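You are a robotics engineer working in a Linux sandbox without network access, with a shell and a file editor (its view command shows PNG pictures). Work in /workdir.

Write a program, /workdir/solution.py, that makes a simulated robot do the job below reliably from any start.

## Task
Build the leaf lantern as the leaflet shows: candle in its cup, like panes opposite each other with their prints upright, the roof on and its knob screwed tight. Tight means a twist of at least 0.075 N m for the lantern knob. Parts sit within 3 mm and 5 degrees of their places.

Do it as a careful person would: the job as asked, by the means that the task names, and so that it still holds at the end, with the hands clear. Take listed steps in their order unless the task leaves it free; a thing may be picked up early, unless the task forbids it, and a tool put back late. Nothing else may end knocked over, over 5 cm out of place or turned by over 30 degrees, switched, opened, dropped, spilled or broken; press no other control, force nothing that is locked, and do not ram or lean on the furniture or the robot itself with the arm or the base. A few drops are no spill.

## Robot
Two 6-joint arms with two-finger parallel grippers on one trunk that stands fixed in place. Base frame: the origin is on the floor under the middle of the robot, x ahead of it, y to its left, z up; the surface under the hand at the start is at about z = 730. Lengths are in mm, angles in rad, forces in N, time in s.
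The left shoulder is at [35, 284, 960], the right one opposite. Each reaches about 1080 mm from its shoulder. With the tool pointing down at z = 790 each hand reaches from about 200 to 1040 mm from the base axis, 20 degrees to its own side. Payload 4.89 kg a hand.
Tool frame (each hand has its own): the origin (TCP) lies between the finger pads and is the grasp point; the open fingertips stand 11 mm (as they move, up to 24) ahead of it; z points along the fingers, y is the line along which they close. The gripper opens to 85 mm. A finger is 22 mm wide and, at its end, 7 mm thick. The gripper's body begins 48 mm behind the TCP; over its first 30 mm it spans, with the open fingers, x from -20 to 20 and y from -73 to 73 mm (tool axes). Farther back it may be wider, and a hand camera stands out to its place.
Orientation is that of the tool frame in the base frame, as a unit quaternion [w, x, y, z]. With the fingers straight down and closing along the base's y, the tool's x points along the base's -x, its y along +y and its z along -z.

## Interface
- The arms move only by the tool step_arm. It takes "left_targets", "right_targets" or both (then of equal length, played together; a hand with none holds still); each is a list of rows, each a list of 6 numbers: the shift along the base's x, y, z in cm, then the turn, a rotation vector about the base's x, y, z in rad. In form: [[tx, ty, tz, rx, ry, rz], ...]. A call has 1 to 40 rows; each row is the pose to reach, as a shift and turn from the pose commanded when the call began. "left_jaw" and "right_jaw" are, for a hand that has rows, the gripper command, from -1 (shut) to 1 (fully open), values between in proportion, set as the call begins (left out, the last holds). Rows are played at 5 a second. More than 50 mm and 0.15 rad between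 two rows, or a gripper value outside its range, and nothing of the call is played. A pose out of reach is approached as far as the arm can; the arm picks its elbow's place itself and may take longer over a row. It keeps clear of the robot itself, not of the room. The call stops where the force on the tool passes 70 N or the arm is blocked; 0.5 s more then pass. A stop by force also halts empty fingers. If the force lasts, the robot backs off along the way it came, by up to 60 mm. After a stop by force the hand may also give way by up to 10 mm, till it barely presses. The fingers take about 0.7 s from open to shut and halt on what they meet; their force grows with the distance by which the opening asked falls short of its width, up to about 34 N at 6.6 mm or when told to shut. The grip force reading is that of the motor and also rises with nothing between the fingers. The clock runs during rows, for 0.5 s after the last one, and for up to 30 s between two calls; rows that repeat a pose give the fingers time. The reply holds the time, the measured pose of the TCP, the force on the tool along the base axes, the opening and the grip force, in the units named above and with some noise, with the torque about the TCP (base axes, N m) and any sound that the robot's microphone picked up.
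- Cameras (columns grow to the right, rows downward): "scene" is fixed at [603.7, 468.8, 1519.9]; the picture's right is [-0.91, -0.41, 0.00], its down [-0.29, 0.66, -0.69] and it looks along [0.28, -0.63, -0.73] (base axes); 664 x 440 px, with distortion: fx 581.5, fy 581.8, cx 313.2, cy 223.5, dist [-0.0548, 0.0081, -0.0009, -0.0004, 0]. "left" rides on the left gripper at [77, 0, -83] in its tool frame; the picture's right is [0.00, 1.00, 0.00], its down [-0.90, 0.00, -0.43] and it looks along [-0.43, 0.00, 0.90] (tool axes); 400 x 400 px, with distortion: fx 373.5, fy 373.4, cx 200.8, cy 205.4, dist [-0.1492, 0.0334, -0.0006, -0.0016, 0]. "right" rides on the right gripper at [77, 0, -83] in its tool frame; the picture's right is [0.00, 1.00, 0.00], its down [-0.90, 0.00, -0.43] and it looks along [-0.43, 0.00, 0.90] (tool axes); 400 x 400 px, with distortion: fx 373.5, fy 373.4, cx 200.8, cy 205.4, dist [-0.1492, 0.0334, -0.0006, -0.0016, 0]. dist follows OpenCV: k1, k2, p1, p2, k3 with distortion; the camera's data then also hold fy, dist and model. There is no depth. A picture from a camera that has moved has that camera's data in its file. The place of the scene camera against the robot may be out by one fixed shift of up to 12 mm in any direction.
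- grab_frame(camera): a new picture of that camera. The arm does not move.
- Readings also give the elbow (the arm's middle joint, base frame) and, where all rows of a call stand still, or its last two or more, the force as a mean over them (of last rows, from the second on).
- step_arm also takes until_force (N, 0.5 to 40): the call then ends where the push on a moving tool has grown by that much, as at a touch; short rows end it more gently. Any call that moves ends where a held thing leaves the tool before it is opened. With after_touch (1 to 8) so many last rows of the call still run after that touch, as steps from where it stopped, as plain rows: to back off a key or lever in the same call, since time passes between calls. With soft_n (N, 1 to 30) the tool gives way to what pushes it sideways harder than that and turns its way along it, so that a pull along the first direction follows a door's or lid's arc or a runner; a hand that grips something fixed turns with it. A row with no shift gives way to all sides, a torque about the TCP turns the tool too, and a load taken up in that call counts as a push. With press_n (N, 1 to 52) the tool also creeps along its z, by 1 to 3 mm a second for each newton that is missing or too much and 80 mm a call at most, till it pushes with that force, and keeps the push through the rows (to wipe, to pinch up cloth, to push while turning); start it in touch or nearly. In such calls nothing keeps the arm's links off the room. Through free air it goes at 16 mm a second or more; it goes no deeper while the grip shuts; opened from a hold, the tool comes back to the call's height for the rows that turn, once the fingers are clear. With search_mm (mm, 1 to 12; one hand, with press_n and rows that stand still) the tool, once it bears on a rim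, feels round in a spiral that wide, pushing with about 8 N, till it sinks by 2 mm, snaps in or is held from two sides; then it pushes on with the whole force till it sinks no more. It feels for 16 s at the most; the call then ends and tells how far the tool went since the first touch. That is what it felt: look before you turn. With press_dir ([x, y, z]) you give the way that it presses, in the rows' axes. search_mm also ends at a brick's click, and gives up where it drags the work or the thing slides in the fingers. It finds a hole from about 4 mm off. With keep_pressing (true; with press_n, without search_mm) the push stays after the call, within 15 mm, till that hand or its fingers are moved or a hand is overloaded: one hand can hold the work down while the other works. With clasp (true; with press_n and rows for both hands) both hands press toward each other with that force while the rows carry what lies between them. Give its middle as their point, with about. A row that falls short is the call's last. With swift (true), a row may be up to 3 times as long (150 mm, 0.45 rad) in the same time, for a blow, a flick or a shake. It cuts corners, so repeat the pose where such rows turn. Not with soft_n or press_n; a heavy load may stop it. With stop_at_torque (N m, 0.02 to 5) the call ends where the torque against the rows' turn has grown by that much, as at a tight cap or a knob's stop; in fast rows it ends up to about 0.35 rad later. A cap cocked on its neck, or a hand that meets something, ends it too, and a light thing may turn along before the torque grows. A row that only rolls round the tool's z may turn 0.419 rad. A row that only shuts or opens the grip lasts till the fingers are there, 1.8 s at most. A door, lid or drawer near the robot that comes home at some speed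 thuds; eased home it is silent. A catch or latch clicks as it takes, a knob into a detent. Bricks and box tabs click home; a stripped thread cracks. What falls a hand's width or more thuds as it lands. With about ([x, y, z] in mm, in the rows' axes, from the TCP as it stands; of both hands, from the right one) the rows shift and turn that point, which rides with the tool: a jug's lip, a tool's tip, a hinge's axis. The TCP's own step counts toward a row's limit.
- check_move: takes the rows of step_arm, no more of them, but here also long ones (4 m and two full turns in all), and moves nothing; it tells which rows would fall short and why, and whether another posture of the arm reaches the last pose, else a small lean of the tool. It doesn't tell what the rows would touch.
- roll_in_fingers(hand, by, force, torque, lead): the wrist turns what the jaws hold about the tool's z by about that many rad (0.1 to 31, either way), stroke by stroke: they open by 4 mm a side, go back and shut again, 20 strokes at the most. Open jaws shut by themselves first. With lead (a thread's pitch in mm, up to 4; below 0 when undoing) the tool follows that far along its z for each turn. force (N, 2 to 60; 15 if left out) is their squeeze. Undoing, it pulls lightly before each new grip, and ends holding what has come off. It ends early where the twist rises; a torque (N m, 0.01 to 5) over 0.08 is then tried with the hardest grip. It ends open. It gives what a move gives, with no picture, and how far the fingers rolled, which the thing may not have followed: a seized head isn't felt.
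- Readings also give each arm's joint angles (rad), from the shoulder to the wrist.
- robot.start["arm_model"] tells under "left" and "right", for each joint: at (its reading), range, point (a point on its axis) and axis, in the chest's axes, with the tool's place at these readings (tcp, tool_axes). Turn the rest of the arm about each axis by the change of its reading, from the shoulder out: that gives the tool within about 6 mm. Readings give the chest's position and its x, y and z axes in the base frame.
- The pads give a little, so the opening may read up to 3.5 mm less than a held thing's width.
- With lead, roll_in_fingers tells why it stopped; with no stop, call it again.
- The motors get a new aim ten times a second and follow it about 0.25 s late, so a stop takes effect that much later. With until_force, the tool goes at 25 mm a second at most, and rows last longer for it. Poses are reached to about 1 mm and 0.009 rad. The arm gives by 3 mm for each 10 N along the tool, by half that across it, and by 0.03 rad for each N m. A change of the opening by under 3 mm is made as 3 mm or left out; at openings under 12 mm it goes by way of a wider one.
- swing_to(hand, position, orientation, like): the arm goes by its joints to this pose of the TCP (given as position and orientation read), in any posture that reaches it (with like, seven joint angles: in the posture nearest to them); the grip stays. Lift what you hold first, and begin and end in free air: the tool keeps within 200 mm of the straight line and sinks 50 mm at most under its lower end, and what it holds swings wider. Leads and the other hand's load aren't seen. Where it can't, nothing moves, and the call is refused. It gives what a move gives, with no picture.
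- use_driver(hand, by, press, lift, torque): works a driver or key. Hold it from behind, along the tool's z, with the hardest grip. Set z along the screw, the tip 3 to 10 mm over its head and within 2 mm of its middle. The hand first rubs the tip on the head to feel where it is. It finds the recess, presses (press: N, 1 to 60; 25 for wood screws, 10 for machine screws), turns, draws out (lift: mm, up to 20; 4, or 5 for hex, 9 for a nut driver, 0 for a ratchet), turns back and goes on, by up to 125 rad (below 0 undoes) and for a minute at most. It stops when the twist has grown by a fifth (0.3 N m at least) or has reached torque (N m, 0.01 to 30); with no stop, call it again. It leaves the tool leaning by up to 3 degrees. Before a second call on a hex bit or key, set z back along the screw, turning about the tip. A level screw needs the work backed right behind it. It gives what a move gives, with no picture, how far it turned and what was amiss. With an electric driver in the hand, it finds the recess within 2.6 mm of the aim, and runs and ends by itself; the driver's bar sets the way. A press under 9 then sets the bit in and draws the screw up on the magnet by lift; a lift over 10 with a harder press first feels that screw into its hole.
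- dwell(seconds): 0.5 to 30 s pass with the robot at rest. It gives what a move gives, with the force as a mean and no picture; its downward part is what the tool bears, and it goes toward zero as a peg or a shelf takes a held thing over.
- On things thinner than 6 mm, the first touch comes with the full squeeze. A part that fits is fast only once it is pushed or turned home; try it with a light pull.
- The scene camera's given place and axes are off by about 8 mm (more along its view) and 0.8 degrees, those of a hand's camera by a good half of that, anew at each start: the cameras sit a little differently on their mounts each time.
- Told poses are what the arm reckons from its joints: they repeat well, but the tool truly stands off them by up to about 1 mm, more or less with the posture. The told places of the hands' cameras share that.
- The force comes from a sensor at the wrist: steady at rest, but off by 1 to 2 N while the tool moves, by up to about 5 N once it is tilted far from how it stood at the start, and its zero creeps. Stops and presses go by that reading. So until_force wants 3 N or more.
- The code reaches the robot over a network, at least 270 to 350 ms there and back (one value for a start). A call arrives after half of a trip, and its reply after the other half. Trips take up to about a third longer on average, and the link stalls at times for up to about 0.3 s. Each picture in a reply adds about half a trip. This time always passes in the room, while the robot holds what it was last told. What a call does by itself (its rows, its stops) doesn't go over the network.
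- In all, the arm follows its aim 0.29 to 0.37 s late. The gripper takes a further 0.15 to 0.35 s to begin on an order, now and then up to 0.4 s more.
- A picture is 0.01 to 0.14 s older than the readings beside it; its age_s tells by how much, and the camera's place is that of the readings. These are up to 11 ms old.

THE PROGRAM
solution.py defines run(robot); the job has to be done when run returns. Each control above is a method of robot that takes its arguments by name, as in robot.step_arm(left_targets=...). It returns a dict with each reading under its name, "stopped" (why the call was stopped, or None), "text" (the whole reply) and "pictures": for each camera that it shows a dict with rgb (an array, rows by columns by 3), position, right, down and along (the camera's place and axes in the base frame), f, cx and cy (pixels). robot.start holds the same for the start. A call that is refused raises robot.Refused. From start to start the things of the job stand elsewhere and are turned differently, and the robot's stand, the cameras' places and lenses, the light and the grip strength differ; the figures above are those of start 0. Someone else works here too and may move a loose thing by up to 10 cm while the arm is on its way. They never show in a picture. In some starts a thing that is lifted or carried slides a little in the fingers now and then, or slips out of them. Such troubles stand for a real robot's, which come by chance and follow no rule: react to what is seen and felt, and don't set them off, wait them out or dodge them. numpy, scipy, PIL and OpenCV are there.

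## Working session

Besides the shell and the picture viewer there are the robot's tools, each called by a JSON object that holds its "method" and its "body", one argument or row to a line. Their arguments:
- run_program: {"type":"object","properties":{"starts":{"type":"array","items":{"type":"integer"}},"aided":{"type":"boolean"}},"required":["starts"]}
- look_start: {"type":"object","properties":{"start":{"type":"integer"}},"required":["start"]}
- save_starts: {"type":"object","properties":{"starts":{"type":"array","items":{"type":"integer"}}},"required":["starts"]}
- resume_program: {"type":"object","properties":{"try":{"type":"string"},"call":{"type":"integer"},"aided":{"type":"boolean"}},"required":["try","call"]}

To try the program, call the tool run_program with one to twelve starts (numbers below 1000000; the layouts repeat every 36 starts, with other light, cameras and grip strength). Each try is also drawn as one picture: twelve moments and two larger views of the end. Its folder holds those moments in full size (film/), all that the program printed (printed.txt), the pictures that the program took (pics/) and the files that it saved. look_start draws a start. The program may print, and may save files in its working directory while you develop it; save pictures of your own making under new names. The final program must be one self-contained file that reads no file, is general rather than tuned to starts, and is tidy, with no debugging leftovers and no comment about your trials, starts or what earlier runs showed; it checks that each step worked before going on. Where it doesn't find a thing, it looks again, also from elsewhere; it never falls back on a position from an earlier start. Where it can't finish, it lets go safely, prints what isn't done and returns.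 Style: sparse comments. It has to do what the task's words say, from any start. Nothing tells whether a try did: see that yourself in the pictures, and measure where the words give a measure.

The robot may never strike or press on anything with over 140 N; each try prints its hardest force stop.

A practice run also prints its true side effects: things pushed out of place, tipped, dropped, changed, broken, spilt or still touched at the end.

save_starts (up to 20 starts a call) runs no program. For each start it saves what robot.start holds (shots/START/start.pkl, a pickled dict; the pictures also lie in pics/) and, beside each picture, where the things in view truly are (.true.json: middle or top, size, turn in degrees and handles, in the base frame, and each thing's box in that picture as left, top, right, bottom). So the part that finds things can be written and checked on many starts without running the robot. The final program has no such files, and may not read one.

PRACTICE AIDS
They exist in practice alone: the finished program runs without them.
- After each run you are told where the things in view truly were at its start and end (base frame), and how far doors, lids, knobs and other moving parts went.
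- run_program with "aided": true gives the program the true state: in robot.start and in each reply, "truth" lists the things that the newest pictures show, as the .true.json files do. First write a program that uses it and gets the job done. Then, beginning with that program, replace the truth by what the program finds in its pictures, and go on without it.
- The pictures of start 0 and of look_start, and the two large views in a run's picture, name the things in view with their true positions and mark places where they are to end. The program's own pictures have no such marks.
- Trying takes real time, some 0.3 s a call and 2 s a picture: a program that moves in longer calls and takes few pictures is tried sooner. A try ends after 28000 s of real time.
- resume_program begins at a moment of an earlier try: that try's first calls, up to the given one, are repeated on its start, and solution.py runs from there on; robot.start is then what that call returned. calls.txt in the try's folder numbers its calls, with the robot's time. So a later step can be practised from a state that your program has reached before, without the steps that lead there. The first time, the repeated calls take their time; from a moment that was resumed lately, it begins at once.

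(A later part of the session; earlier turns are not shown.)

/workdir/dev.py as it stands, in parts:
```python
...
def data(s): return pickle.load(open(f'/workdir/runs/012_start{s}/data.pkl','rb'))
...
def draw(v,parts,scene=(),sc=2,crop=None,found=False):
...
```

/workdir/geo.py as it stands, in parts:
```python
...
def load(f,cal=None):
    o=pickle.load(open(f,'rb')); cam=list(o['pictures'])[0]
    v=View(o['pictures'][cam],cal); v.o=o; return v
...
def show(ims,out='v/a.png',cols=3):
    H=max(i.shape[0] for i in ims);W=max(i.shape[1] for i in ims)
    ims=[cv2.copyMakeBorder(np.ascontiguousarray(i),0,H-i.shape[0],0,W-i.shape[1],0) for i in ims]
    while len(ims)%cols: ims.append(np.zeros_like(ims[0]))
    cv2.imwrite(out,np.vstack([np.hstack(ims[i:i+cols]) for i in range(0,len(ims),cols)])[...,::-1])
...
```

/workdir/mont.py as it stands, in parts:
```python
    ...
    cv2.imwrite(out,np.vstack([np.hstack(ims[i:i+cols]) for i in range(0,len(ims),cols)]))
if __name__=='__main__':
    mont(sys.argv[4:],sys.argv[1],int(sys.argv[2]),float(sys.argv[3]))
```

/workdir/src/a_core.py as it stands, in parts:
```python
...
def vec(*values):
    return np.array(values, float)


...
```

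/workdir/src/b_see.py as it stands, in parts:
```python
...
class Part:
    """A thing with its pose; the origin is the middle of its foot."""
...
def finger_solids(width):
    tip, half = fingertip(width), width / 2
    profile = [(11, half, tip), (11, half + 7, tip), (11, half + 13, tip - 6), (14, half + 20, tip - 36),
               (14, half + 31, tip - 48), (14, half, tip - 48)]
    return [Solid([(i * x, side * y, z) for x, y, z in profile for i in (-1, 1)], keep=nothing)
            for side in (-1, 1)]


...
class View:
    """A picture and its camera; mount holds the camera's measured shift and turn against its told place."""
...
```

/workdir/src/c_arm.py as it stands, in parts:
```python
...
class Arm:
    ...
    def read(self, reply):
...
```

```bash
        if not self.refine(part, views, 2 if kind == "pane" else 12, lean):
            return None
        arm, better, place = self.plan(part, foot, yaw, [arm])
        if norm(better[3:] - grasp[3:]) > 20:
            self.go(arm, raised(better, 50))
        grasp = better
        stop = arm.travel([(np.r_[grasp[:2], arm.pos[2], grasp[3:]], 15), (grasp, 5)], until_force=8)
        views = views[:-1] + [arm.look()]
        if stop or not self.refine(part, views, 2, lean):
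            arm.follow([(raised(arm.aim, 40), 10)])
            return None
        grasp = self.grasp_pose(part, *grasp[3:])
        if norm(grasp[:3] - arm.pos) > 0.7:
            arm.travel([(grasp, 3)])
        arm.grip(0)
        if not width - 3.5 < arm.width < width + 2.5 or arm.width < 1:
            arm.grip(opening)
            arm.follow([(raised(arm.aim, 40), 10)])
            return None
        self.centre_in_hand(arm, part)
        return arm, place

    def centre_in_hand(self, arm, part):
        """The pads square the part up and centre it; a picture then tells just how it sits."""
        arm.take(part)
        at, axes = arm.hold
        grasp = at + axes[:, 2] * GRIPS[part.kind][0]
        up = axes[:, 2] * [1, 0, 1] / norm(axes[::2, 2])
        side = np.cross(up, (0, 1, 0))
        spin = heading((axes[:, 0] @ side, axes[1, 0] * np.cross(up, side)[1]))
        square = {"cup": spin, "candle": spin, "knob": 30 * np.floor(spin / 30) + 15}.get(part.kind, 90 * round(spin / 90))
        axes = np.c_[side, np.cross(up, side), up] @ rot_z(square)
        arm.hold = grasp * [1, 0, 1] - up * GRIPS[part.kind][0], axes
        view = arm.look()
        before = arm.hold
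        if self.fit_held(arm, view, vec(1.5, 1, 0, 0, 0, 0), vec(0.7, 0.4, 0, 0, 0.2, 0.2), True) > 0.5:
            arm.take(part)
        before = arm.hold
        self.fit_held(arm, view, np.zeros(6), vec(2, 0.5, 2, 0.3, 2, 0.3))
        arm.take(part)
        arm.seen_hold, arm.hold = arm.hold, before
        arm.read(arm.reply)

    def fit_held(self, arm, view, spans, sigma, level=False):
        part = arm.load
        frame = rot_z(arm.pose[3]) if level else arm.axes
        return fit(part, [view], self.scene, spans, sigma, frame, part.world((0, 0, GRIPS[part.kind][0])))

    def check_hold(self, arm, view):
        """Notes any slide of the part in the fingers since it was gripped."""
        part, known = arm.load, arm.hold
        arm.hold = arm.seen_hold
        arm.read(arm.reply)
        marks = part.solids[0].corners
        before = part.world(marks)
        share = self.fit_held(arm, view, vec(7, 0.8, 7, 0, 6, 0), vec(4, 0.5, 4, 0.3, 4, 0.3))
        slid = np.linalg.norm(part.world(marks) - before, axis=1).max()
        if share > 0.6 and slid > 1.2:
            arm.take(part)
            change = arm.hold[1] @ arm.seen_hold[1].T
            known = arm.hold[0] + change @ (known[0] - arm.seen_hold[0]), change @ known[1]
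            arm.seen_hold = arm.hold
        arm.hold = known
        arm.read(arm.reply)
        return share, slid

    def holding(self, arm):
        return arm.width > max(GRIPS[arm.load.kind][1] - 4.5, 1.0)

    def carry(self, arm, goal):
        part = arm.load
        path = self.terrain(part, 45).route(arm, arm.pose, goal, arm.width, bulk(part, arm.hold))
        clear = np.r_[path[0, :2], min(arm.pos[2] + 24, path[0, 2]), path[0, 3:]]
        stop = arm.follow([(clear, 8), (path[0], 20), (path, 25), (goal, 12)])
        if stop and self.holding(arm) and norm(arm.pos - goal[:3]) > 10:
            raise Trouble(f"the {part.kind} was held up on its way")
        return self.holding(arm)

    def insert(self, arm, foot, yaw):
        """Lowers the held part into its seat, trying a little to each side where it bears on a rim."""
        kind = arm.load.kind
        depth = SEATS[kind][1]
        ring = [(1, 0), (-1, 0), (0, 1), (0, -1), (0.7, 0.7), (-0.7, -0.7), (0.7, -0.7), (-0.7, 0.7)]
        if kind == "pane":
            ring = [(1, 0), (-1, 0), (1.5, 0.8), (-1.5, -0.8)]
        for dx, dy in [(0, 0)] + [(r * x, r * y) for r in (0.8, 1.7, 2.7) for x, y in ring]:
            seat = pose_for(arm.hold, foot + rot_z(arm.pose[3]) @ (dx, dy, 0), yaw)
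            seat[3] = arm.pose[3] + wrap(seat[3] - arm.pose[3])
            arm.travel([(raised(seat, depth + 4), 4)])
            if norm(arm.load.pos[:2] - foot[:2] - (rot_z(arm.pose[3]) @ (dx, dy, 0))[:2]) > 0.35:
                arm.travel([(raised(seat, depth + 4), 4)])
            legs = [(raised(seat, depth - 7), 1.2), (raised(seat, 5), 5)] if depth > 15 else []
            arm.rebase()
            arm.follow(legs + [(raised(seat, -3.5), 1.2)], until_force=4)
            if not self.holding(arm):
                return False
            if arm.pos[2] - seat[2] < min(depth / 2, 3):
                return True
            arm.follow([(np.r_[arm.aim[:2], seat[2] + depth + 4, arm.aim[3:]], 5)], settle=1)
            self.check_hold(arm, arm.look())
        raise Trouble(f"the {kind} does not go in")

    def let_go(self, arm):
        part, arm.load = arm.load, None
        arm.grip(GRIPS[part.kind][3])
        arm.follow([(raised(arm.aim, 55), 10)])

    def assemble(self, part, where):
        """Takes the part to its place; where() gives the foot and the heading for it."""
        for _ in range(6):
            picked = self.pick(part, *where())
            if not picked:
                self.find_again(part)
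                continue
            arm, place = picked
            foot, yaw = where()
            yaw = place[3] + wrap(yaw + round(wrap(arm.load.yaw - arm.pose[3] + place[3] - yaw) / 90) * 90 - place[3]) \
                if part.kind in ("post", "pane", "roof") else place[3] + arm.load.yaw - arm.pose[3]
            hover = raised(pose_for(arm.hold, foot, yaw), SEATS[part.kind][1] + 12)
            hover[3] = place[3] + wrap(hover[3] - place[3])
            if self.carry(arm, hover):
                view = arm.look()
                self.check_hold(arm, view)
                if self.insert(arm, foot, yaw):
                    self.let_go(arm)
                    part.pos, part.axes = foot.copy(), rot_z(yaw)
                    self.placed.append(part)
                    self.refine(part, [arm.look()], 3, 1.5 * (part.kind in ("post", "pane")))
                    return arm
            arm.load = None
            part.pos[2] = self.level
            part.axes = rot_z(part.yaw)
            self.find_again(part)
        raise Trouble(f"the {part.kind} could not be placed")

    def spot(self, kind, x=0.0, y=0.0, turned=0.0):
        return lambda: (self.base.world((x, y, SEATS[kind][0])), self.base.yaw + turned)

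    def tighten(self, arm, knob):
        rolled = 0.0
        for _ in range(8):
            axis = self.base.world((0, 0, SEATS["knob"][0] - min(rolled / (2 * np.pi), THREAD)))
            grasp = np.r_[axis + UP * (GRIPS["knob"][0] + fingertip(24.3) - 8), 0, 0]
            arm.travel([(np.r_[grasp[:2], arm.pos[2], grasp[3:]], 15), (grasp, 5)], jaw=42, until_force=8)
            arm.travel([(grasp, 5)])
            reply = self.robot.roll_in_fingers(hand=arm.name, by=10.0, lead=1.0, torque=0.12)
            arm.read(reply)
            arm.rebase()
            rolled += 10
            if "rose to the torque" in reply["text"]:
                arm.follow([(raised(arm.aim, 50), 10)])
                return
        raise Trouble("the knob did not come tight")

    def build(self):
        self.find_base()
        self.calibrate()
        ferns, berries = self.find_kit()
        for kind in ("cup", "candle"):
            self.assemble(self.parts(kind)[0], self.spot(kind))
        posts = sorted(self.parts("post"), key=lambda post: post.pos[0])
        for post, (x, y) in zip(posts, ((1, 1), (1, -1), (-1, 1), (-1, -1))):
            self.assemble(post, self.spot("post", x * (SOCKET + 0.2), y * (SOCKET + 0.2)))
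        for pane, (x, y) in zip(ferns + berries, ((1, 0), (-1, 0), (0, -1), (0, 1))):
            self.assemble(pane, self.spot("pane", x * SOCKET, y * SOCKET, 90 * abs(x)))
        self.assemble(self.parts("roof")[0], self.spot("roof"))
        knob = self.parts("knob")[0]
        self.tighten(self.assemble(knob, self.spot("knob")), knob)
        for arm in self.arms.values():
            self.move(arm, self.parking(arm))


def run(robot):
    builder = Builder(robot)
    try:
        builder.build()
    except (Trouble, robot.Refused) as trouble:
        print("Not finished:", trouble)
E
cat > src/z_log.py <<'E'


# ---- development logging
import pickle as _pickle, traceback as _tb, re as _re
_LOG = open('log.txt', 'w', buffering=1); _N = [0]; _VIEWS = []
def _r(v, n=1): return np.round(np.asarray(v, float), n).tolist()
def _log(*a): print(*a, file=_LOG)
class _Robot:
    def __init__(s, r): s._r = r; s.start = r.start; s.Refused = r.Refused
    def __getattr__(s, name):
        def call(**k):
            o = getattr(s._r, name)(**k); _N[0] += 1
            if name == 'grab_frame':
                _log(f'  #{_N[0]} pic', k['camera'])
                s.truth = o.get('truth'); return o
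            h = 'left' if 'left_targets' in k or k.get('hand') == 'left' else 'right'
            extra = {a: (round(b, 2) if isinstance(b, float) else b) for a, b in k.items() if 'targets' not in a}
            odd = [l for l in o['text'].splitlines() if not _re.match(r'\s*(t|left_|right_|chest)\w*[ :]', l) and l.strip()]
            _log(f"  #{_N[0]} t{o['t']:.0f} {h[0]} n{len(k.get(h + '_targets', []))}", extra or '', _r(o[h + '_position']), 'F', _r(o.get(h + '_mean force', o[h + '_contact_force'])), 'T', _r(o[h + '_torque'], 3), 'w', o[h + '_grip_width'], ' | '.join(odd)[:400])
            return o
        return call
_fit = fit
def fit(part, views, scene, spans, sigma, *a, **k):
    p, ax = part.pos.copy(), part.axes.copy()
    q = _fit(part, views, scene, spans, sigma, *a, **k)
    _log('    fit', part.kind, 'v', [v.n for v in views], 'share %.2f' % q, 'pos', _r(part.pos, 2), 'moved', _r(part.pos - p, 2), 'rot', _r(np.degrees(Rotation.from_matrix(part.axes @ ax.T).as_rotvec()), 2), 'yaw %.1f' % part.yaw, 'lean', _r(np.degrees(part.axes[:2, 2])))
    _FITS.append(dict(views=[v.n for v in views], kind=part.kind, before=(p, ax), after=(part.pos.copy(), part.axes.copy()), share=q, spans=spans, sigma=sigma, a=a, k=k, scene=[(s.kind, s.pos.copy(), s.axes.copy()) for s in scene if s is not part and s.kind in SHAPES]))
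    return q
_FITS = []
_look = Arm.look
def _look2(s):
    v = _look(s); v.n = _N[0]; b = v.blinds[0]
    _VIEWS.append((v, dict(n=v.n, hand=s.name, width=s.width, tool=(b.pos, b.axes), truth=getattr(s.robot, 'truth', None), load=s.load and s.load.kind)))
    return v
Arm.look = _look2
def _show(x):
    if isinstance(x, Part): return f'{x.kind}@{_r(x.pos)}'
    if isinstance(x, Arm): return x.name
    if isinstance(x, (np.ndarray, float)): return _r(x, 2)
    if isinstance(x, (tuple, list)): return [_show(y) for y in x]
    return x if isinstance(x, (str, int, type(None))) else '.'
def _trace(name):
    f = getattr(Builder, name)
    def g(s, *a, **k):
        _log('>', name, _show(a))
        o = f(s, *a, **k)
        _log('<', name, _show(o))
        return o
    setattr(Builder, name, g)
for _n in 'find_base calibrate find_kit find_again plan pick check_hold carry insert assemble tighten verify recover'.split():
    if hasattr(Builder, _n): _trace(_n)
_run = run
def run(robot):
    try: _run(_Robot(robot))
    except Exception:
        _log(_tb.format_exc()); print(_tb.format_exc()[-600:])
    finally:
        _pickle.dump(dict(fits=_FITS, views={d['n']: dict(d, rgb=v.rgb.astype(np.uint8), told=v.told, told_axes=v.told_axes, focal=v.focal, middle=v.middle, dist=v.dist, mount=v.mount.copy()) for v, d in _VIEWS}), open('data.pkl', 'wb'))
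E
cat > mk.sh <<'E'
#!/bin/bash
cd /workdir
if [ "$1" = final ]; then cat src/[a-y]_*.py > solution.py; else cat src/[a-y]_*.py $1 src/z_log.py > solution.py; fi
python3 -m py_compile solution.py && wc -l solution.py
E
chmod +x mk.sh; ./mk.sh
cat > /tmp/p1.py <<'E'
exec(open('/workdir/dev.py').read())
class Rb: start=pickle.load(open('/workdir/shots/3/start.pkl','rb'))
for bx,by in ((742,25),(792,75),(792,-75),(742,-75)):
    b=Builder(Rb); K=kit(vec(bx,by,741)); b.scene=list(K.values()); b.base=K['base']; print(bx,by)
    seq=[('cup',b.spot('cup')),('candle',b.spot('candle'))]+[(f'post{i}',b.spot('post',48*x,48*y)) for i,(x,y) in enumerate(((1, 1), (1, -1), (-1, 1), (-1, -1)))]+[(f'pane{i}',b.spot('pane',48*x,48*y,90*abs(x))) for i,(x,y) in zip((0,3,1,2),((1, 0), (-1, 0), (0, -1), (0, 1)))]+[('roof',b.spot('roof')),('knob',b.spot('knob'))]
    for n,w in seq:
        t=time.time(); p=K[n]; f,y=w()
        try:
            a,g,pl=b.plan(p,f,y,b.arms.values()); T=b.terrain(p)
            print(' ',n,a.name,g.round(),pl.round(),'slack',round(a.slack(g)),'room',T.room(a.body(g,GRIPS[p.kind][2])),T.room(a.body(pl,GRIPS[p.kind][3])),round(time.time()-t,2))
        except Trouble as e: print(n,e)
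        p.pos,p.axes=f,rot_z(y)
E
python3 /tmp/p1.py
```

```text
1089 solution.py
742 25
  cup left [877. 103. 767. -60.   0.] [742.  25. 793. -60.  -0.] slack 49 room 12 12 0.23
  candle left [875.  26. 792. -15.   8.] [740.  26. 825. -15.   8.] slack 52 room 12 12 0.2
  post0 right [ 752. -110.  848.    0.    0.] [790.  73. 856.   0.  -0.] slack 158 room 12 12 0.12
  post1 right [ 752. -170.  848.    0.    0.] [790. -23. 856.   0.  -0.] slack 180 room 12 12 0.11
  post2 right [ 812. -110.  848.    0.    0.] [694.  73. 856.   0.  -0.] slack 103 room 12 12 0.11
  post3 right [ 812. -170.  848.    0.    0.] [694. -23. 856.   0.  -0.] slack 124 room 12 12 0.14
  pane0 left [738. 210. 830. -90.   0.] [790.  25. 856. -90.  -0.] slack 210 room 12 12 0.11
  pane3 left [902. 210. 830. -90.   0.] [694.  25. 856. -90.  -0.] slack 51 room 12 12 0.11
  pane1 left [790. 210. 830. -90.   0.] [742. -23. 856.   0.  -0.] slack 160 room 12 12 0.14
  pane2 left [846. 210. 830. -90.   0.] [742.  73. 856.   0.  -0.] slack 106 room 12 12 0.11
  roof right [ 852. -290.  801.    0.    0.] [742.  25. 911.   0.  -0.] slack 121 room 12 12 0.12
  knob right [877. -43. 775. 135.   0.] [742.  25. 943. 135.  -0.] slack 25 room 12 12 0.18
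792 75
  cup left [927. 154. 767. -60.   4.] [792.  76. 793. -60.   4.] slack 32 room 12 12 0.19
  candle left [924.  76. 792. -15.  12.] [789.  76. 825. -15.  12.] slack 43 room 12 12 0.18
  post0 left [801. -60. 848.   0.   4.] [839. 123. 856.   0.   4.] slack 49 room 12 12 0.11
  post1 right [ 802. -120.  848.    0.    0.] [840.  27. 856.   0.  -0.] slack 116 room 12 12 0.11
  post2 right [861. -60. 848.   0.   4.] [743. 123. 856.   0.   4.] slack 55 room 12 12 0.11
  post3 right [ 862. -120.  848.    0.    0.] [744.  27. 856.   0.  -0.] slack 60 room 12 12 0.14
  pane0 left [788. 260. 830. -90.   0.] [840.  75. 856. -90.  -0.] slack 174 room 12 12 0.11
  pane3 left [952. 262. 830. -90.   8.] [744.  77. 856. -90.   8.] slack 19 room 12 12 0.11
  pane1 left [840. 260. 830. -90.   0.] [792.  27. 856.   0.  -0.] slack 123 room 12 12 0.14
  pane2 left [896. 260. 830. -90.   0.] [792. 123. 856.   0.  -0.] slack 68 room 12 12 0.11
  roof right [ 902. -240.  801.    0.    0.] [792.  75. 911.   0.  -0.] slack 62 room 12 12 0.12
  knob right [925.  -1. 772.  75.  32.] [790.  67. 940.  75.  32.] slack 41 room 5 12 0.18
792 -75
  cup right [924.  -0. 766.  45.  20.] [789. -78. 792.  45.  20.] slack 40 room 12 12 0.18
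  candle right [924. -76. 792.  15.  12.] [789. -76. 825.  15.  12.] slack 43 room 12 12 0.16
  post0 right [ 802. -210.  848.    0.    0.] [840. -27. 856.   0.  -0.] slack 145 room 12 12 0.11
  post1 right [ 802. -270.  848.    0.    0.] [ 840. -123.  856.    0.   -0.] slack 159 room 12 12 0.11
  post2 right [ 862. -210.  848.    0.    0.] [744. -27. 856.   0.  -0.] slack 87 room 12 12 0.11
  post3 right [ 862. -270.  848.    0.    0.] [ 744. -123.  856.    0.   -0.] slack 100 room 12 12 0.14
  pane0 right [788. 108. 830.  90.   8.] [840. -77. 856.  90.   8.] slack 40 room 12 12 0.11
  pane3 left [952. 118. 827. -90.  32.] [744. -67. 853. -90.  32.] slack 15 room 12 12 0.1
  pane1 left [840. 112. 830. -90.   8.] [ 790. -123.  856.    0.    8.] slack 93 room 12 12 0.14
  pane2 left [896. 110. 830. -90.   0.] [792. -27. 856.   0.  -0.] slack 28 room 12 12 0.11
  roof right [ 902. -390.  801.    0.    0.] [792. -75. 911.   0.  -0.] slack 80 room 12 12 0.12
  knob right [ 925. -144.  774.   15.    8.] [790. -76. 942.  15.   8.] slack 51 room 5 12 0.2
742 -75
  cup right [876.   2. 767.  45.   8.] [741. -76. 793.  45.   8.] slack 39 room 12 12 0.2
  candle right [877. -75. 792.  15.   0.] [742. -75. 825.  15.  -0.] slack 37 room 12 12 0.18
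  post0 right [ 752. -210.  848.    0.    0.] [790. -27. 856.   0.  -0.] slack 193 room 12 12 0.11
  post1 right [ 752. -270.  848.    0.    0.] [ 790. -123.  856.    0.   -0.] slack 208 room 12 12 0.11
  post2 right [ 812. -210.  848.    0.    0.] [694. -27. 856.   0.  -0.] slack 135 room 12 12 0.11
  post3 right [ 812. -270.  848.    0.    0.] [ 694. -123.  856.    0.   -0.] slack 149 room 12 12 0.13
  pane0 right [738. 110. 830.  90.   0.] [790. -75. 856.  90.  -0.] slack 59 room 12 12 0.1
  pane3 left [902. 110. 830. -90.   0.] [694. -75. 856. -90.  -0.] slack 22 room 12 12 0.1
  pane1 left [790. 110. 830. -90.   0.] [ 742. -123.  856.    0.   -0.] slack 126 room 12 12 0.13
  pane2 left [846. 110. 830. -90.   0.] [742. -27. 856.   0.  -0.] slack 74 room 12 12 0.1
  roof right [ 852. -390.  801.    0.    0.] [742. -75. 911.   0.  -0.] slack 131 room 12 12 0.11
  knob right [ 877. -143.  775.  135.    0.] [742. -75. 943. 135.  -0.] slack 63 room 12 12 0.16
```

{"method": "run_program", "body": {
  "starts": [3,1],
  "aided": true
}}

```text
start 3: the program ran to its end; ended at 559 s after 243 calls; force stops 0; side effects: lantern berry0 is still touched; picture: runs/014_start3/film.png
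truly, at the start (base frame, mm): lantern cup middle [877.0, 103.0, 751.0], turned -90.0 degrees; battery candle middle [877.0, 25.0, 772.0], turned -90.0 degrees; grooved post middle [752.0, -110.0, 796.0], turned -90.0 degrees; grooved post middle [752.0, -170.0, 796.0], turned -90.0 degrees; grooved post middle [812.0, -110.0, 796.0], turned -90.0 degrees; grooved post middle [812.0, -170.0, 796.0], turned -90.0 degrees; fern pane middle [738.0, 210.0, 785.0], turned -90.0 degrees; fern pane middle [902.0, 210.0, 785.0], turned -90.0 degrees; berry pane middle [790.0, 210.0, 785.0], turned -90.0 degrees; berry pane middle [846.0, 210.0, 785.0], turned -90.0 degrees; lantern roof middle [852.0, -290.0, 772.0], turned -90.0 degrees; lantern knob middle [877.0, -43.0, 755.0], turned -90.0 degrees; slate lantern base middle [742.0, 25.0, 757.0], turned -90.0 degrees; lantern board middle [812.0, 25.0, 744.0], turned -90.0 degrees
truly, at the end (base frame, mm): lantern cup middle [742.0, 25.0, 777.0], turned -90.0 degrees; battery candle middle [741.0, 25.0, 805.0], turned -90.0 degrees; grooved post middle [790.0, 73.0, 804.0], turned -90.0 degrees; grooved post middle [790.0, -23.0, 804.0], turned -90.0 degrees; grooved post middle [694.0, 73.0, 804.0], turned -90.0 degrees; grooved post middle [694.0, -23.0, 804.0], turned -89.0 degrees; fern pane middle [694.0, 26.0, 811.0], turned -91.0 degrees; fern pane middle [790.0, 26.0, 811.0], turned -90.0 degrees; berry pane middle [739.0, -25.0, 905.0], turned 0.0 degrees; berry pane middle [847.0, 210.0, 785.0], turned -90.0 degrees; lantern roof middle [852.0, -290.0, 772.0], turned -90.0 degrees; lantern knob middle [877.0, -43.0, 755.0], turned -90.0 degrees; slate lantern base middle [742.0, 25.0, 757.0], turned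 -90.0 degrees; lantern board middle [812.0, 25.0, 744.0], turned -90.0 degrees; lantern leaflet middle [1093.0, 39.0, 863.0], turned -90.0 degrees
Not finished: the pane does not go in

start 1: the program ran to its end; ended at 464 s after 214 calls; force stops 0; side effects: lantern fern1 is still touched; picture: runs/014_start1/film.png
truly, at the start (base frame, mm): lantern cup middle [877.0, 3.0, 751.0], turned -90.0 degrees; battery candle middle [877.0, -75.0, 772.0], turned -90.0 degrees; grooved post middle [752.0, -210.0, 796.0], turned -90.0 degrees; grooved post middle [752.0, -270.0, 796.0], turned -90.0 degrees; grooved post middle [812.0, -210.0, 796.0], turned -90.0 degrees; grooved post middle [812.0, -270.0, 796.0], turned -90.0 degrees; fern pane middle [738.0, 110.0, 785.0], turned -90.0 degrees; fern pane middle [902.0, 110.0, 785.0], turned -90.0 degrees; berry pane middle [790.0, 110.0, 785.0], turned -90.0 degrees; berry pane middle [846.0, 110.0, 785.0], turned -90.0 degrees; lantern roof middle [852.0, -390.0, 772.0], turned -90.0 degrees; lantern knob middle [877.0, -143.0, 755.0], turned -90.0 degrees; slate lantern base middle [742.0, -75.0, 757.0], turned -90.0 degrees
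truly, at the end (base frame, mm): lantern cup middle [742.0, -75.0, 777.0], turned -90.0 degrees; battery candle middle [742.0, -75.0, 805.0], turned -90.0 degrees; grooved post middle [790.0, -27.0, 804.0], turned -90.0 degrees; grooved post middle [790.0, -124.0, 804.0], turned -90.0 degrees; grooved post middle [694.0, -27.0, 804.0], turned -90.0 degrees; grooved post middle [694.0, -123.0, 804.0], turned -90.0 degrees; fern pane middle [739.0, 110.0, 785.0], turned -90.0 degrees; fern pane middle [792.0, -81.0, 903.0], turned 90.0 degrees; berry pane middle [790.0, 110.0, 785.0], turned -90.0 degrees; berry pane middle [847.0, 110.0, 785.0], turned -90.0 degrees; lantern roof middle [852.0, -390.0, 772.0], turned -90.0 degrees; lantern knob middle [877.0, -143.0, 755.0], turned -90.0 degrees; slate lantern base middle [742.0, -75.0, 757.0], turned -90.0 degrees; lantern board middle [812.0, -75.0, 744.0], turned -90.0 degrees; lantern leaflet middle [1084.0, -62.0, 863.0], turned -90.0 degrees
Not finished: the pane does not go in
```

```bash
cd /workdir; grep -n "> assemble" runs/014_start3/log.txt | cut -c1-80; awk '/> assemble/{n++} n==1' runs/014_start3/log.txt | cut -c1-230
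```

```text
64:> assemble ['cup@[877.2, 104.7, 742.2]', '.']
98:> assemble ['candle@[878.2, 26.6, 742.2]', '.']
131:> assemble ['post@[752.2, -110.2, 742.2]', '.']
166:> assemble ['post@[752.2, -170.1, 742.2]', '.']
201:> assemble ['post@[812.3, -110.3, 742.2]', '.']
235:> assemble ['post@[812.4, -169.9, 742.2]', '.']
278:> assemble ['pane@[902.2, 211.1, 742.2]', '.']
318:> assemble ['pane@[739.5, 210.4, 742.2]', '.']
357:> assemble ['pane@[788.6, 210.8, 742.2]', '.']
> assemble ['cup@[877.2, 104.7, 742.2]', '.']
> pick ['cup@[877.2, 104.7, 742.2]', [742.52, 25.29, 768.22], -0.04]
> plan ['cup@[877.2, 104.7, 742.2]', [742.52, 25.29, 768.22], -0.04, '.']
< plan ['left', [877.22, 104.7, 768.37, -60.0, 0.0], [742.52, 25.29, 794.37, -60.04, 0.0]]
  #34 t88 r n13  [519.9, -428.9, 1050.0] F [-0.2, -0.3, 0.4] T [0.01, 0.03, -0.01] w 85.1 right joints allow a turn about the tool's z of: [3.316, -2.618]
  #35 t93 l n21 {'left_jaw': 0.46} [877.2, 104.7, 818.2] F [0.3, -0.0, 0.3] T [0.0, 0.06, 0.0] w 62.3 left joints allow a turn about the tool's z of: [2.094, -3.84]
  #36 pic left
    fit cup v [36] share 0.95 pos [877.55, 102.88, 742.22] moved [0.33, -1.82, 0.0] rot [0.0, -0.0, 0.0] yaw 0.0 lean [-0.0, -0.0]
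> plan ['cup@[877.5, 102.9, 742.2]', [742.52, 25.29, 768.22], -0.04, ['left']]
< plan ['left', [877.55, 102.88, 768.37, -60.0, 0.0], [742.52, 25.29, 794.37, -60.04, 0.0]]
  #37 t98 l n15 {'until_force': 8} [877.3, 103.0, 766.7] F [-0.2, -0.1, 0.7] T [0.02, -0.04, 0.0] w 62.3 left joints allow a turn about the tool's z of: [2.094, -3.84]
  #38 pic left
    fit cup v [38] share 0.86 pos [877.54, 103.31, 742.22] moved [-0.01, 0.43, 0.0] rot [0.0, -0.0, -0.0] yaw 0.0 lean [-0.0, -0.0]
  #39 t100 l n4 {'left_jaw': -1.0} [877.2, 102.9, 766.9] F [-0.4, -0.3, 0.8] T [0.02, -0.08, 0.02] w 46.7 left joints allow a turn about the tool's z of: [2.094, -3.84]
  #40 pic left
    fit cup v [40] share 0.86 pos [877.85, 103.46, 742.23] moved [0.28, 0.09, 0.0] rot [-0.02, -0.01, -0.0] yaw 0.0 lean [0.3, 0.2]
    fit cup v [40] share 0.86 pos [877.57, 103.88, 742.86] moved [-0.28, 0.42, 0.63] rot [0.93, 0.49, -0.01] yaw 0.0 lean [0.8, -0.7]
< pick ['left', [742.52, 25.29, 794.37, -60.04, 0.0]]
> carry ['left', [742.4, 24.93, 812.46, -60.04, -0.03]]
  #41 t106 l n20  [742.2, 25.3, 811.0] F [0.2, 0.1, -0.2] T [0.0, 0.01, 0.02] w 46.7 left joints allow a turn about the tool's z of: [2.269, -3.665]
< carry True
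  #42 pic left
> check_hold ['left', '.']
    fit cup v [42] share 0.85 pos [742.07, 26.09, 787.16] moved [-0.31, -0.08, 0.16] rot [0.34, 0.24, 0.01] yaw -0.0 lean [1.0, -1.1]
< check_hold [0.85, 0.46]
> insert ['left', [742.52, 25.29, 768.22], -0.36]
  #43 t108 l n5  [741.9, 24.6, 803.1] F [-0.2, -0.3, -0.5] T [0.01, -0.03, 0.02] w 46.7 left joints allow a turn about the tool's z of: [2.269, -3.665]
  #44 t111 l n14 {'until_force': 4} [742.2, 24.5, 792.9] F [-0.4, -1.1, 0.7] T [0.14, -0.03, 0.01] w 46.7 left joints allow a turn about the tool's z of: [2.269, -3.665] | stopped in row 11 (left hand): the force on the tool chang
< insert True
  #45 t113 l n4 {'left_jaw': 0.36} [742.1, 24.5, 793.0] F [0.4, -0.5, 0.1] T [0.11, 0.08, 0.0] w 58.1 left joints allow a turn about the tool's z of: [2.269, -3.665]
  #46 t116 l n8  [741.9, 24.8, 847.7] F [0.1, 0.2, 0.0] T [-0.05, 0.02, -0.01] w 58.1 left joints allow a turn about the tool's z of: [2.269, -3.665]
  #47 pic left
    fit cup v [47] share 0.92 pos [743.27, 24.64, 768.22] moved [0.74, -0.65, -0.0] rot [0.0, 0.0, 0.0] yaw -0.4 lean [0.0, -0.0]
< assemble left
```

```bash
cd /workdir && awk '/> assemble/{n++} n==9' runs/014_start3/log.txt | grep -v "plan\|check_hold" | cut -c1-200 | head -48
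```

```text
> assemble ['pane@[788.6, 210.8, 742.2]', '.']
> pick ['pane@[788.6, 210.8, 742.2]', [742.49, -22.71, 768.22], -0.04]
  #158 t358 l n10 {'left_jaw': -0.44} [797.6, 201.3, 906.7] F [-0.0, -0.0, 0.2] T [0.05, -0.04, -0.01] w 23.9 left joints allow a turn about the tool's z of: [2.269, -3.665]
  #159 pic left
    fit pane v [159] share 0.97 pos [792.91, 210.3, 742.31] moved [4.28, -0.49, 0.09] rot [-0.12, -2.56, 1.68] yaw 90.3 lean [-2.6, 0.1]
  #160 t362 l n10 {'left_jaw': -0.44} [789.2, 209.6, 879.9] F [0.1, -0.0, 0.1] T [0.0, -0.01, 0.0] w 23.9 left joints allow a turn about the tool's z of: [1.571, -4.538]
  #161 pic left
    fit pane v [159, 161] share 0.97 pos [793.05, 210.28, 742.32] moved [0.14, -0.02, 0.01] rot [0.01, -0.15, 0.04] yaw 90.3 lean [-2.7, 0.1]
  #162 t367 l n15 {'until_force': 8} [789.1, 210.7, 829.3] F [0.0, 0.2, 0.6] T [-0.06, -0.01, 0.02] w 23.9 left joints allow a turn about the tool's z of: [1.571, -4.538]
  #163 pic left
    fit pane v [159, 163] share 0.96 pos [792.86, 210.18, 742.31] moved [-0.19, -0.1, -0.01] rot [-0.11, 0.11, -0.02] yaw 90.3 lean [-2.6, 0.2]
  #164 t369 l n4 {'left_jaw': -1.0} [790.5, 210.6, 829.7] F [2.2, -0.1, 0.4] T [-0.02, -0.31, -0.09] w 3.0 left joints allow a turn about the tool's z of: [1.571, -4.538]
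  #165 pic left
    fit pane v [165] share 0.88 pos [791.42, 210.13, 742.4] moved [-0.22, -0.19, -0.0] rot [0.13, 0.0, -0.06] yaw 90.2 lean [-0.5, 0.0]
    fit pane v [165] share 1.00 pos [792.1, 210.37, 743.21] moved [0.68, 0.24, 0.81] rot [0.07, -0.52, 0.09] yaw 90.3 lean [-1.0, -0.1]
< pick ['left', [742.51, -26.17, 856.99, -0.04, -0.08]]
> carry ['left', [742.01, -22.49, 961.16, 0.03, 0.1]]
  #166 t372 l n26  [784.8, 185.2, 889.9] F [0.2, 0.4, 0.1] T [-0.07, 0.04, 0.01] w 0.0 left joints allow a turn about the tool's z of: [1.745, -4.189] | stopped in row 9 (left hand): the held thing le
< carry False
> find_again ['pane@[785.2, 184.8, 742.2]']
  #167 t376 l n15 {'left_jaw': 1.0} [694.4, 185.0, 1140.8] F [-0.4, 0.3, -0.1] T [-0.05, -0.03, -0.01] w 85.1 left joints allow a turn about the tool's z of: [3.142, -2.793]
  #168 pic left
    fit pane v [168] share 0.05 pos [802.92, 15.75, 742.22] moved [0.0, 0.0, 0.0] rot [0.0, 0.0, 0.0] yaw 92.0 lean [0.0, 0.0]
    fit pane v [168] share 0.88 pos [788.57, 212.36, 742.22] moved [2.14, 0.11, -0.0] rot [0.0, -0.0, -5.24] yaw 86.8 lean [-0.0, -0.0]
< find_again None
> pick ['pane@[788.6, 212.4, 742.2]', [742.49, -22.71, 768.22], -0.04]
  #169 t382 l n10 {'left_jaw': -0.44} [797.3, 202.1, 906.8] F [0.8, 0.2, 0.2] T [-0.05, 0.01, 0.01] w 23.9 left joints allow a turn about the tool's z of: [2.269, -3.665]
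  #170 pic left
    fit pane v [170] share 0.87 pos [790.32, 211.79, 742.27] moved [1.75, -0.56, 0.05] rot [0.39, -1.91, 3.71] yaw 90.5 lean [-1.9, -0.5]
  #171 t385 l n9 {'left_jaw': -0.44} [787.8, 211.3, 879.8] F [0.3, -0.1, 0.2] T [0.05, 0.02, 0.0] w 23.9 left joints allow a turn about the tool's z of: [1.571, -4.363]
  #172 pic left
    fit pane v [170, 172] share 0.80 pos [789.69, 211.74, 742.26] moved [-0.63, -0.06, -0.02] rot [-0.03, 0.37, -0.18] yaw 90.3 lean [-1.5, -0.4]
  #173 t390 l n15 {'until_force': 8} [787.1, 211.2, 828.8] F [-0.2, 0.3, 0.2] T [-0.05, -0.03, 0.0] w 23.9 left joints allow a turn about the tool's z of: [1.571, -4.538]
  #174 pic left
    fit pane v [170, 174] share 0.81 pos [790.03, 211.83, 742.27] moved [0.34, 0.1, 0.01] rot [0.07, -0.2, 0.24] yaw 90.5 lean [-1.7, -0.5]
  #175 t392 l n3  [787.0, 210.9, 830.1] F [-0.2, 0.3, 0.5] T [-0.06, 0.0, 0.02] w 23.9 left joints allow a turn about the tool's z of: [1.571, -4.363]
  #176 t394 l n4 {'left_jaw': -1.0} [789.4, 210.9, 830.5] F [3.3, 0.4, 0.6] T [0.02, -0.35, -0.13] w 3.0 left joints allow a turn about the tool's z of: [1.571, -4.363]
  #177 pic left
    fit pane v [177] share 0.62 pos [791.26, 211.23, 742.09] moved [-0.07, -0.59, 0.0] rot [0.03, 0.0, -0.14] yaw 90.3 lean [-0.9, -0.5]
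    fit pane v [177] share 1.00 pos [792.26, 210.76, 742.5] moved [1.0, -0.47, 0.41] rot [-0.3, -0.72, 0.03] yaw 90.3 lean [-1.6, -0.2]
< pick ['left', [742.38, -24.66, 857.04, -0.04, 0.41]]
> carry ['left', [742.07, -22.63, 962.08, 0.1, 0.47]]
  #178 t401 l n26  [741.7, -23.2, 960.8] F [0.2, 0.4, -0.0] T [-0.08, 0.02, 0.01] w 2.7 left joints allow a turn about the tool's z of: [3.316, -2.618]
< carry True
  #179 pic left
    fit pane v [179] share 0.91 pos [745.18, -23.1, 876.1] moved [1.82, -0.62, 3.25] rot [-0.51, -1.54, -0.03] yaw -179.7 lean [-2.0, 0.0]
> insert ['left', [742.49, -22.71, 768.22], -180.04]
  #180 t403 l n5  [742.8, -21.9, 949.6] F [0.3, 0.3, 0.2] T [-0.05, -0.01, 0.01] w 2.7 left joints allow a turn about the tool's z of: [3.316, -2.618]
```

```bash
cd /workdir && sed -i "s/odd = \[l for l in o\['text'\].splitlines() if not/odd = [l for l in o['text'].splitlines() if 'joints allow' not in l and not/" src/z_log.py && cat > lg.sh <<'E'
#!/bin/bash
# lg.sh run n [head]
awk -v k=$2 '/> assemble/{n++} n==k' /workdir/runs/$1/log.txt | grep -v " plan \|> check_hold" | sed -E 's/(left|right) joints allow[^]]*\]//; s/stopped in row ([0-9]+) \([a-z ]+\): /STOP\1 /; s/the force on the tool changed/force/' | cut -c1-${4:-190} | head -${3:-200}
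E
chmod +x lg.sh; ./lg.sh 014_start3 9 | sed -n 44,75p; echo; ./lg.sh 014_start1 7 50
cat > ov.py <<'E'
exec(open('/workdir/dev.py').read())
def loadrun(r): return pickle.load(open(f'/workdir/runs/{r}/data.pkl','rb'))
def getview(D,n):
    d=D['views'][n]; v=View.__new__(View); v.rgb=d['rgb'].astype(np.float32)
    for k in ('told','told_axes','focal','middle','dist','mount'): setattr(v,k,d[k])
    v.size=vec(400,400); v.blinds=[Part('hand',*d['tool'],finger_solids(d['width']))]; v.n=n; v.truth=d['truth']; return v
def fitsof(D,n): return [f for f in D['fits'] if n in f['views'][-1:]]
def scene_of(f): return [Part(k,p,a) for k,p,a in f['scene']]
if __name__=='__main__':
    D=loadrun(sys.argv[1]); ims=[]
    for a in sys.argv[3:]:
        n=int(a); v=getview(D,n); F=fitsof(D,n); sc=float(sys.argv[2])
        im=draw(v,[Part(f['kind'],*f['after']) for f in F[-1:]],scene_of(F[-1]) if F else [],sc,None,True)
        cv2.putText(im,a,(5,20),0,.7,(255,255,0),2); ims.append(im)
    show(ims,'/workdir/v/a.png',min(len(ims),int(1900/400/sc)))
E
python3 ov.py 014_start3 1.5 163 177 179
```

```text
< carry True
  #179 pic left
    fit pane v [179] share 0.91 pos [745.18, -23.1, 876.1] moved [1.82, -0.62, 3.25] rot [-0.51, -1.54, -0.03] yaw -179.7 lean [-2.0, 0.0]
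< check_hold [0.91, 4.79]
> insert ['left', [742.49, -22.71, 768.22], -180.04]
  #180 t403 l n5  [742.8, -21.9, 949.6] F [0.3, 0.3, 0.2] T [-0.05, -0.01, 0.01] w 2.7 
  #181 t405 l n3  [741.8, -22.2, 949.4] F [0.3, 0.4, 0.0] T [-0.05, 0.02, 0.0] w 2.7 
  #182 t412 l n37 {'until_force': 4} [742.1, -22.0, 856.7] F [0.8, 0.3, 1.8] T [-0.06, -0.09, 0.01] w 2.7  | STOP32 force by as much as was asked; the commanded pose now lies on the row's li
  #183 t417 l n20  [741.5, -22.2, 949.0] F [0.6, 0.2, -0.6] T [-0.05, 0.08, -0.02] w 2.7 
  #184 pic left
    fit pane v [184] share 0.88 pos [741.7, -22.08, 865.01] moved [-0.58, -0.22, 0.64] rot [-0.07, 0.12, 0.02] yaw -179.8 lean [-0.2, -0.0]
< check_hold [0.88, 0.96]
  #185 t419 l n3  [743.1, -21.7, 949.0] F [0.1, 0.2, -0.4] T [-0.02, 0.03, 0.0] w 2.7 
  #186 t426 l n36 {'until_force': 4} [743.3, -22.4, 856.7] F [-0.2, 0.4, 0.5] T [-0.08, -0.05, 0.0] w 2.7  | STOP30 force by as much as was asked; the commanded pose now lies on the row's li
  #187 t431 l n20  [743.0, -22.3, 949.2] F [0.3, 0.1, -0.4] T [-0.02, 0.03, -0.01] w 2.7 
  #188 pic left
    fit pane v [188] share 0.94 pos [743.82, -21.99, 864.21] moved [0.04, -0.39, -0.34] rot [-0.05, 0.03, -0.02] yaw -179.9 lean [-0.2, -0.3]
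< check_hold [0.94, 0.55]
  #189 t433 l n3  [740.9, -21.8, 949.2] F [0.4, 0.1, -0.4] T [-0.04, 0.07, -0.01] w 2.7 
  #190 t434 l n3  [742.0, -22.8, 949.1] F [0.0, 0.3, 0.1] T [-0.04, -0.01, 0.0] w 2.7 
  #191 t442 l n37 {'until_force': 4} [741.7, -21.9, 856.4] F [0.6, -0.3, 1.5] T [-0.08, -0.15, -0.02] w 2.7  | STOP32 force by as much as was asked; the commanded pose now lies on the row's 
  #192 t447 l n20  [740.9, -21.6, 949.8] F [0.3, 0.1, -0.5] T [-0.03, 0.04, 0.0] w 2.7 
  #193 pic left
    fit pane v [193] share 0.93 pos [741.98, -21.23, 865.12] moved [0.04, -0.22, 0.02] rot [0.0, -0.1, -0.03] yaw 180.0 lean [-0.6, -0.3]
< check_hold [0.93, 0.28]
  #194 t449 l n3  [743.9, -21.8, 948.7] F [-0.3, 0.2, -0.4] T [-0.03, -0.04, 0.0] w 2.7 
  #195 t450 l n3  [742.8, -22.0, 949.7] F [0.0, -0.3, -0.2] T [0.08, 0.01, 0.0] w 2.7 
  #196 t457 l n37 {'until_force': 4} [743.1, -21.6, 856.5] F [0.5, -1.1, 0.8] T [-0.15, 0.06, -0.02] w 2.7  | STOP31 force by as much as was asked; the commanded pose now lies on the row's l
  #197 t462 l n20  [743.7, -21.4, 949.1] F [-0.2, -0.2, -0.7] T [0.02, -0.03, 0.0] w 2.7 
  #198 pic left
    fit pane v [198] share 0.91 pos [744.63, -20.4, 864.76] moved [-0.19, 0.06, 0.33] rot [-0.0, 0.06, -0.03] yaw 180.0 lean [-0.4, -0.3]
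< check_hold [0.91, 0.42]

> assemble ['pane@[898.6, 110.3, 740.6]', '.']
> pick ['pane@[898.6, 110.3, 740.6]', [790.15, -75.1, 766.62], 90.19]
  #141 t298 r n14  [520.4, -430.7, 1050.0] F [-0.5, 0.7, -0.3] T [-0.17, 0.06, -0.01] w 30.4 
  #142 t302 l n18 {'left_jaw': -0.44} [902.5, 104.2, 907.8] F [-0.1, 0.7, 0.6] T [-0.1, 0.01, -0.01] w 24.0 
  #143 pic left
    fit pane v [143] share 0.98 pos [902.0, 110.03, 740.62] moved [3.41, -0.26, 0.0] rot [0.06, 0.1, 6.06] yaw 90.2 lean [0.1, -0.1]
  #144 t306 l n9 {'left_jaw': -0.44} [902.2, 111.4, 879.6] F [-0.2, 0.7, -0.0] T [-0.12, -0.01, 0.0] w 24.0 
  #145 pic left
    fit pane v [143, 145] share 0.99 pos [902.27, 109.66, 740.62] moved [0.26, -0.37, 0.0] rot [-0.35, -0.08, -0.14] yaw 90.1 lean [0.0, 0.3]
  #146 t310 l n14 {'until_force': 8} [902.7, 110.0, 830.1] F [-0.0, 1.2, 0.4] T [-0.24, 0.02, 0.02] w 24.0 
  #147 pic left
    fit pane v [143, 147] share 0.98 pos [902.21, 109.61, 740.62] moved [-0.06, -0.05, -0.0] rot [0.1, -0.01, -0.01] yaw 90.1 lean [0.0, 0.2]
  #148 t313 l n4 {'left_jaw': -1.0} [902.6, 110.0, 830.1] F [-0.2, 1.3, 0.5] T [-0.21, 0.02, 0.02] w 2.9 
  #149 pic left
    fit pane v [149] share 1.00 pos [902.36, 109.61, 740.65] moved [-0.1, 0.1, -0.0] rot [0.01, -0.0, 0.09] yaw 89.9 lean [0.1, 0.2]
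    fit pane v [149] share 1.00 pos [902.3, 109.66, 740.85] moved [-0.05, 0.04, 0.2] rot [-0.02, 0.07, 0.04] yaw 90.0 lean [0.2, 0.2]
< pick ['left', [790.12, -75.02, 855.47, 90.19, -0.29]]
> carry ['left', [790.05, -74.96, 959.6, 90.1, -0.18]]
  #150 t323 l n39  [790.0, -74.5, 961.0] F [0.1, 1.2, -0.8] T [-0.17, 0.05, 0.0] w 2.9 
< carry True
  #151 pic left
    fit pane v [151] share 0.99 pos [790.49, -75.57, 874.61] moved [-0.14, -0.51, 3.09] rot [0.37, 0.03, -0.01] yaw -90.0 lean [-0.3, -0.1]
< check_hold [0.99, 3.53]
> insert ['left', [790.15, -75.1, 766.62], -89.81]
  #152 t325 l n5  [790.2, -74.4, 948.7] F [-0.2, 0.6, -0.4] T [-0.1, 0.0, 0.0] w 2.9 
  #153 t327 l n3  [790.5, -73.7, 949.7] F [-0.3, 0.6, -0.3] T [-0.09, -0.03, 0.0] w 2.9 
  #154 t334 l n37 {'until_force': 4} [789.9, -73.6, 856.9] F [-0.3, 0.7, 0.8] T [-0.06, -0.07, 0.0] w 2.9  | STOP32 force by as much as was asked; the commanded pose now lies on the row's li
  #155 t339 l n20  [789.3, -73.5, 949.0] F [0.0, 0.5, -0.7] T [-0.08, -0.01, 0.0] w 2.9 
  #156 pic left
    fit pane v [156] share 1.00 pos [789.55, -77.26, 864.13] moved [0.05, -1.94, 1.54] rot [-0.59, -0.03, 0.03] yaw -89.5 lean [-0.1, 0.9]
< check_hold [1.0, 2.77]
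  #157 t341 l n3  [790.7, -73.1, 948.1] F [-0.0, 0.7, 0.2] T [-0.09, 0.02, 0.0] w 2.9 
  #158 t343 l n3  [790.0, -71.9, 948.3] F [-0.0, 0.6, 2.5] T [-0.04, -0.06, -0.03] w 2.9 
  #159 t345 l n37 {'until_force': 4} [789.7, -71.7, 948.3] F [-0.3, 0.8, 1.0] T [-0.13, -0.05, -0.01] w 2.9  | STOP4 force by as much as was asked; the commanded pose now lies on the row's l
  #160 t346 l n2  [789.7, -71.5, 948.2] F [-0.4, 1.1, 2.6] T [-0.02, -0.07, 0.0] w 2.9 
  #161 pic left
    fit pane v [161] share 0.93 pos [789.41, -76.92, 862.65] moved [-0.16, -2.99, -0.77] rot [-2.18, -0.04, -0.04] yaw -90.0 lean [0.0, 2.2]
< check_hold [0.93, 3.85]
  #162 t348 l n3  [790.2, -73.3, 947.5] F [-0.4, 1.4, -0.2] T [-0.18, -0.05, 0.01] w 2.9 
  #163 t350 l n3  [789.9, -74.3, 948.7] F [-0.1, 0.8, -0.4] T [-0.08, -0.02, -0.02] w 2.9 
  #164 t352 l n37 {'until_force': 4} [790.4, -74.0, 946.4] F [0.2, 0.6, 0.9] T [-0.06, 0.0, -0.01] w 2.9  | STOP6 force by as much as was asked; the commanded pose now lies on the row's line
  #165 t354 l n2  [790.5, -74.4, 948.5] F [-0.2, 0.5, 0.0] T [-0.08, -0.03, 0.01] w 2.9 
  #166 pic left
    fit pane v [166] share 0.95 pos [790.2, -76.59, 861.92] moved [-0.04, -0.28, -0.85] rot [-0.06, 0.09, 0.0] yaw -90.0 lean [0.1, -0.0]
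< check_hold [0.95, 0.93]
  #167 t356 l n3  [790.1, -72.0, 948.7] F [-0.2, 0.6, -0.5] T [-0.13, -0.06, -0.01] w 2.9 
  #168 t358 l n37 {'until_force': 4} [789.6, -71.5, 946.9] F [-0.3, 0.4, 1.0] T [0.0, -0.04, 0.01] w 2.9  | STOP5 force by as much as was asked; the commanded pose now lies on the row's line
  #169 t359 l n2  [789.6, -72.0, 947.8] F [-0.1, 0.8, -0.3] T [-0.12, -0.02, 0.01] w 2.9 
  #170 pic left
    fit pane v [170] share 0.92 pos [789.45, -76.71, 860.76] moved [0.1, -2.93, -1.34] rot [-1.59, 0.07, -0.0] yaw -89.5 lean [0.1, 1.4]
```

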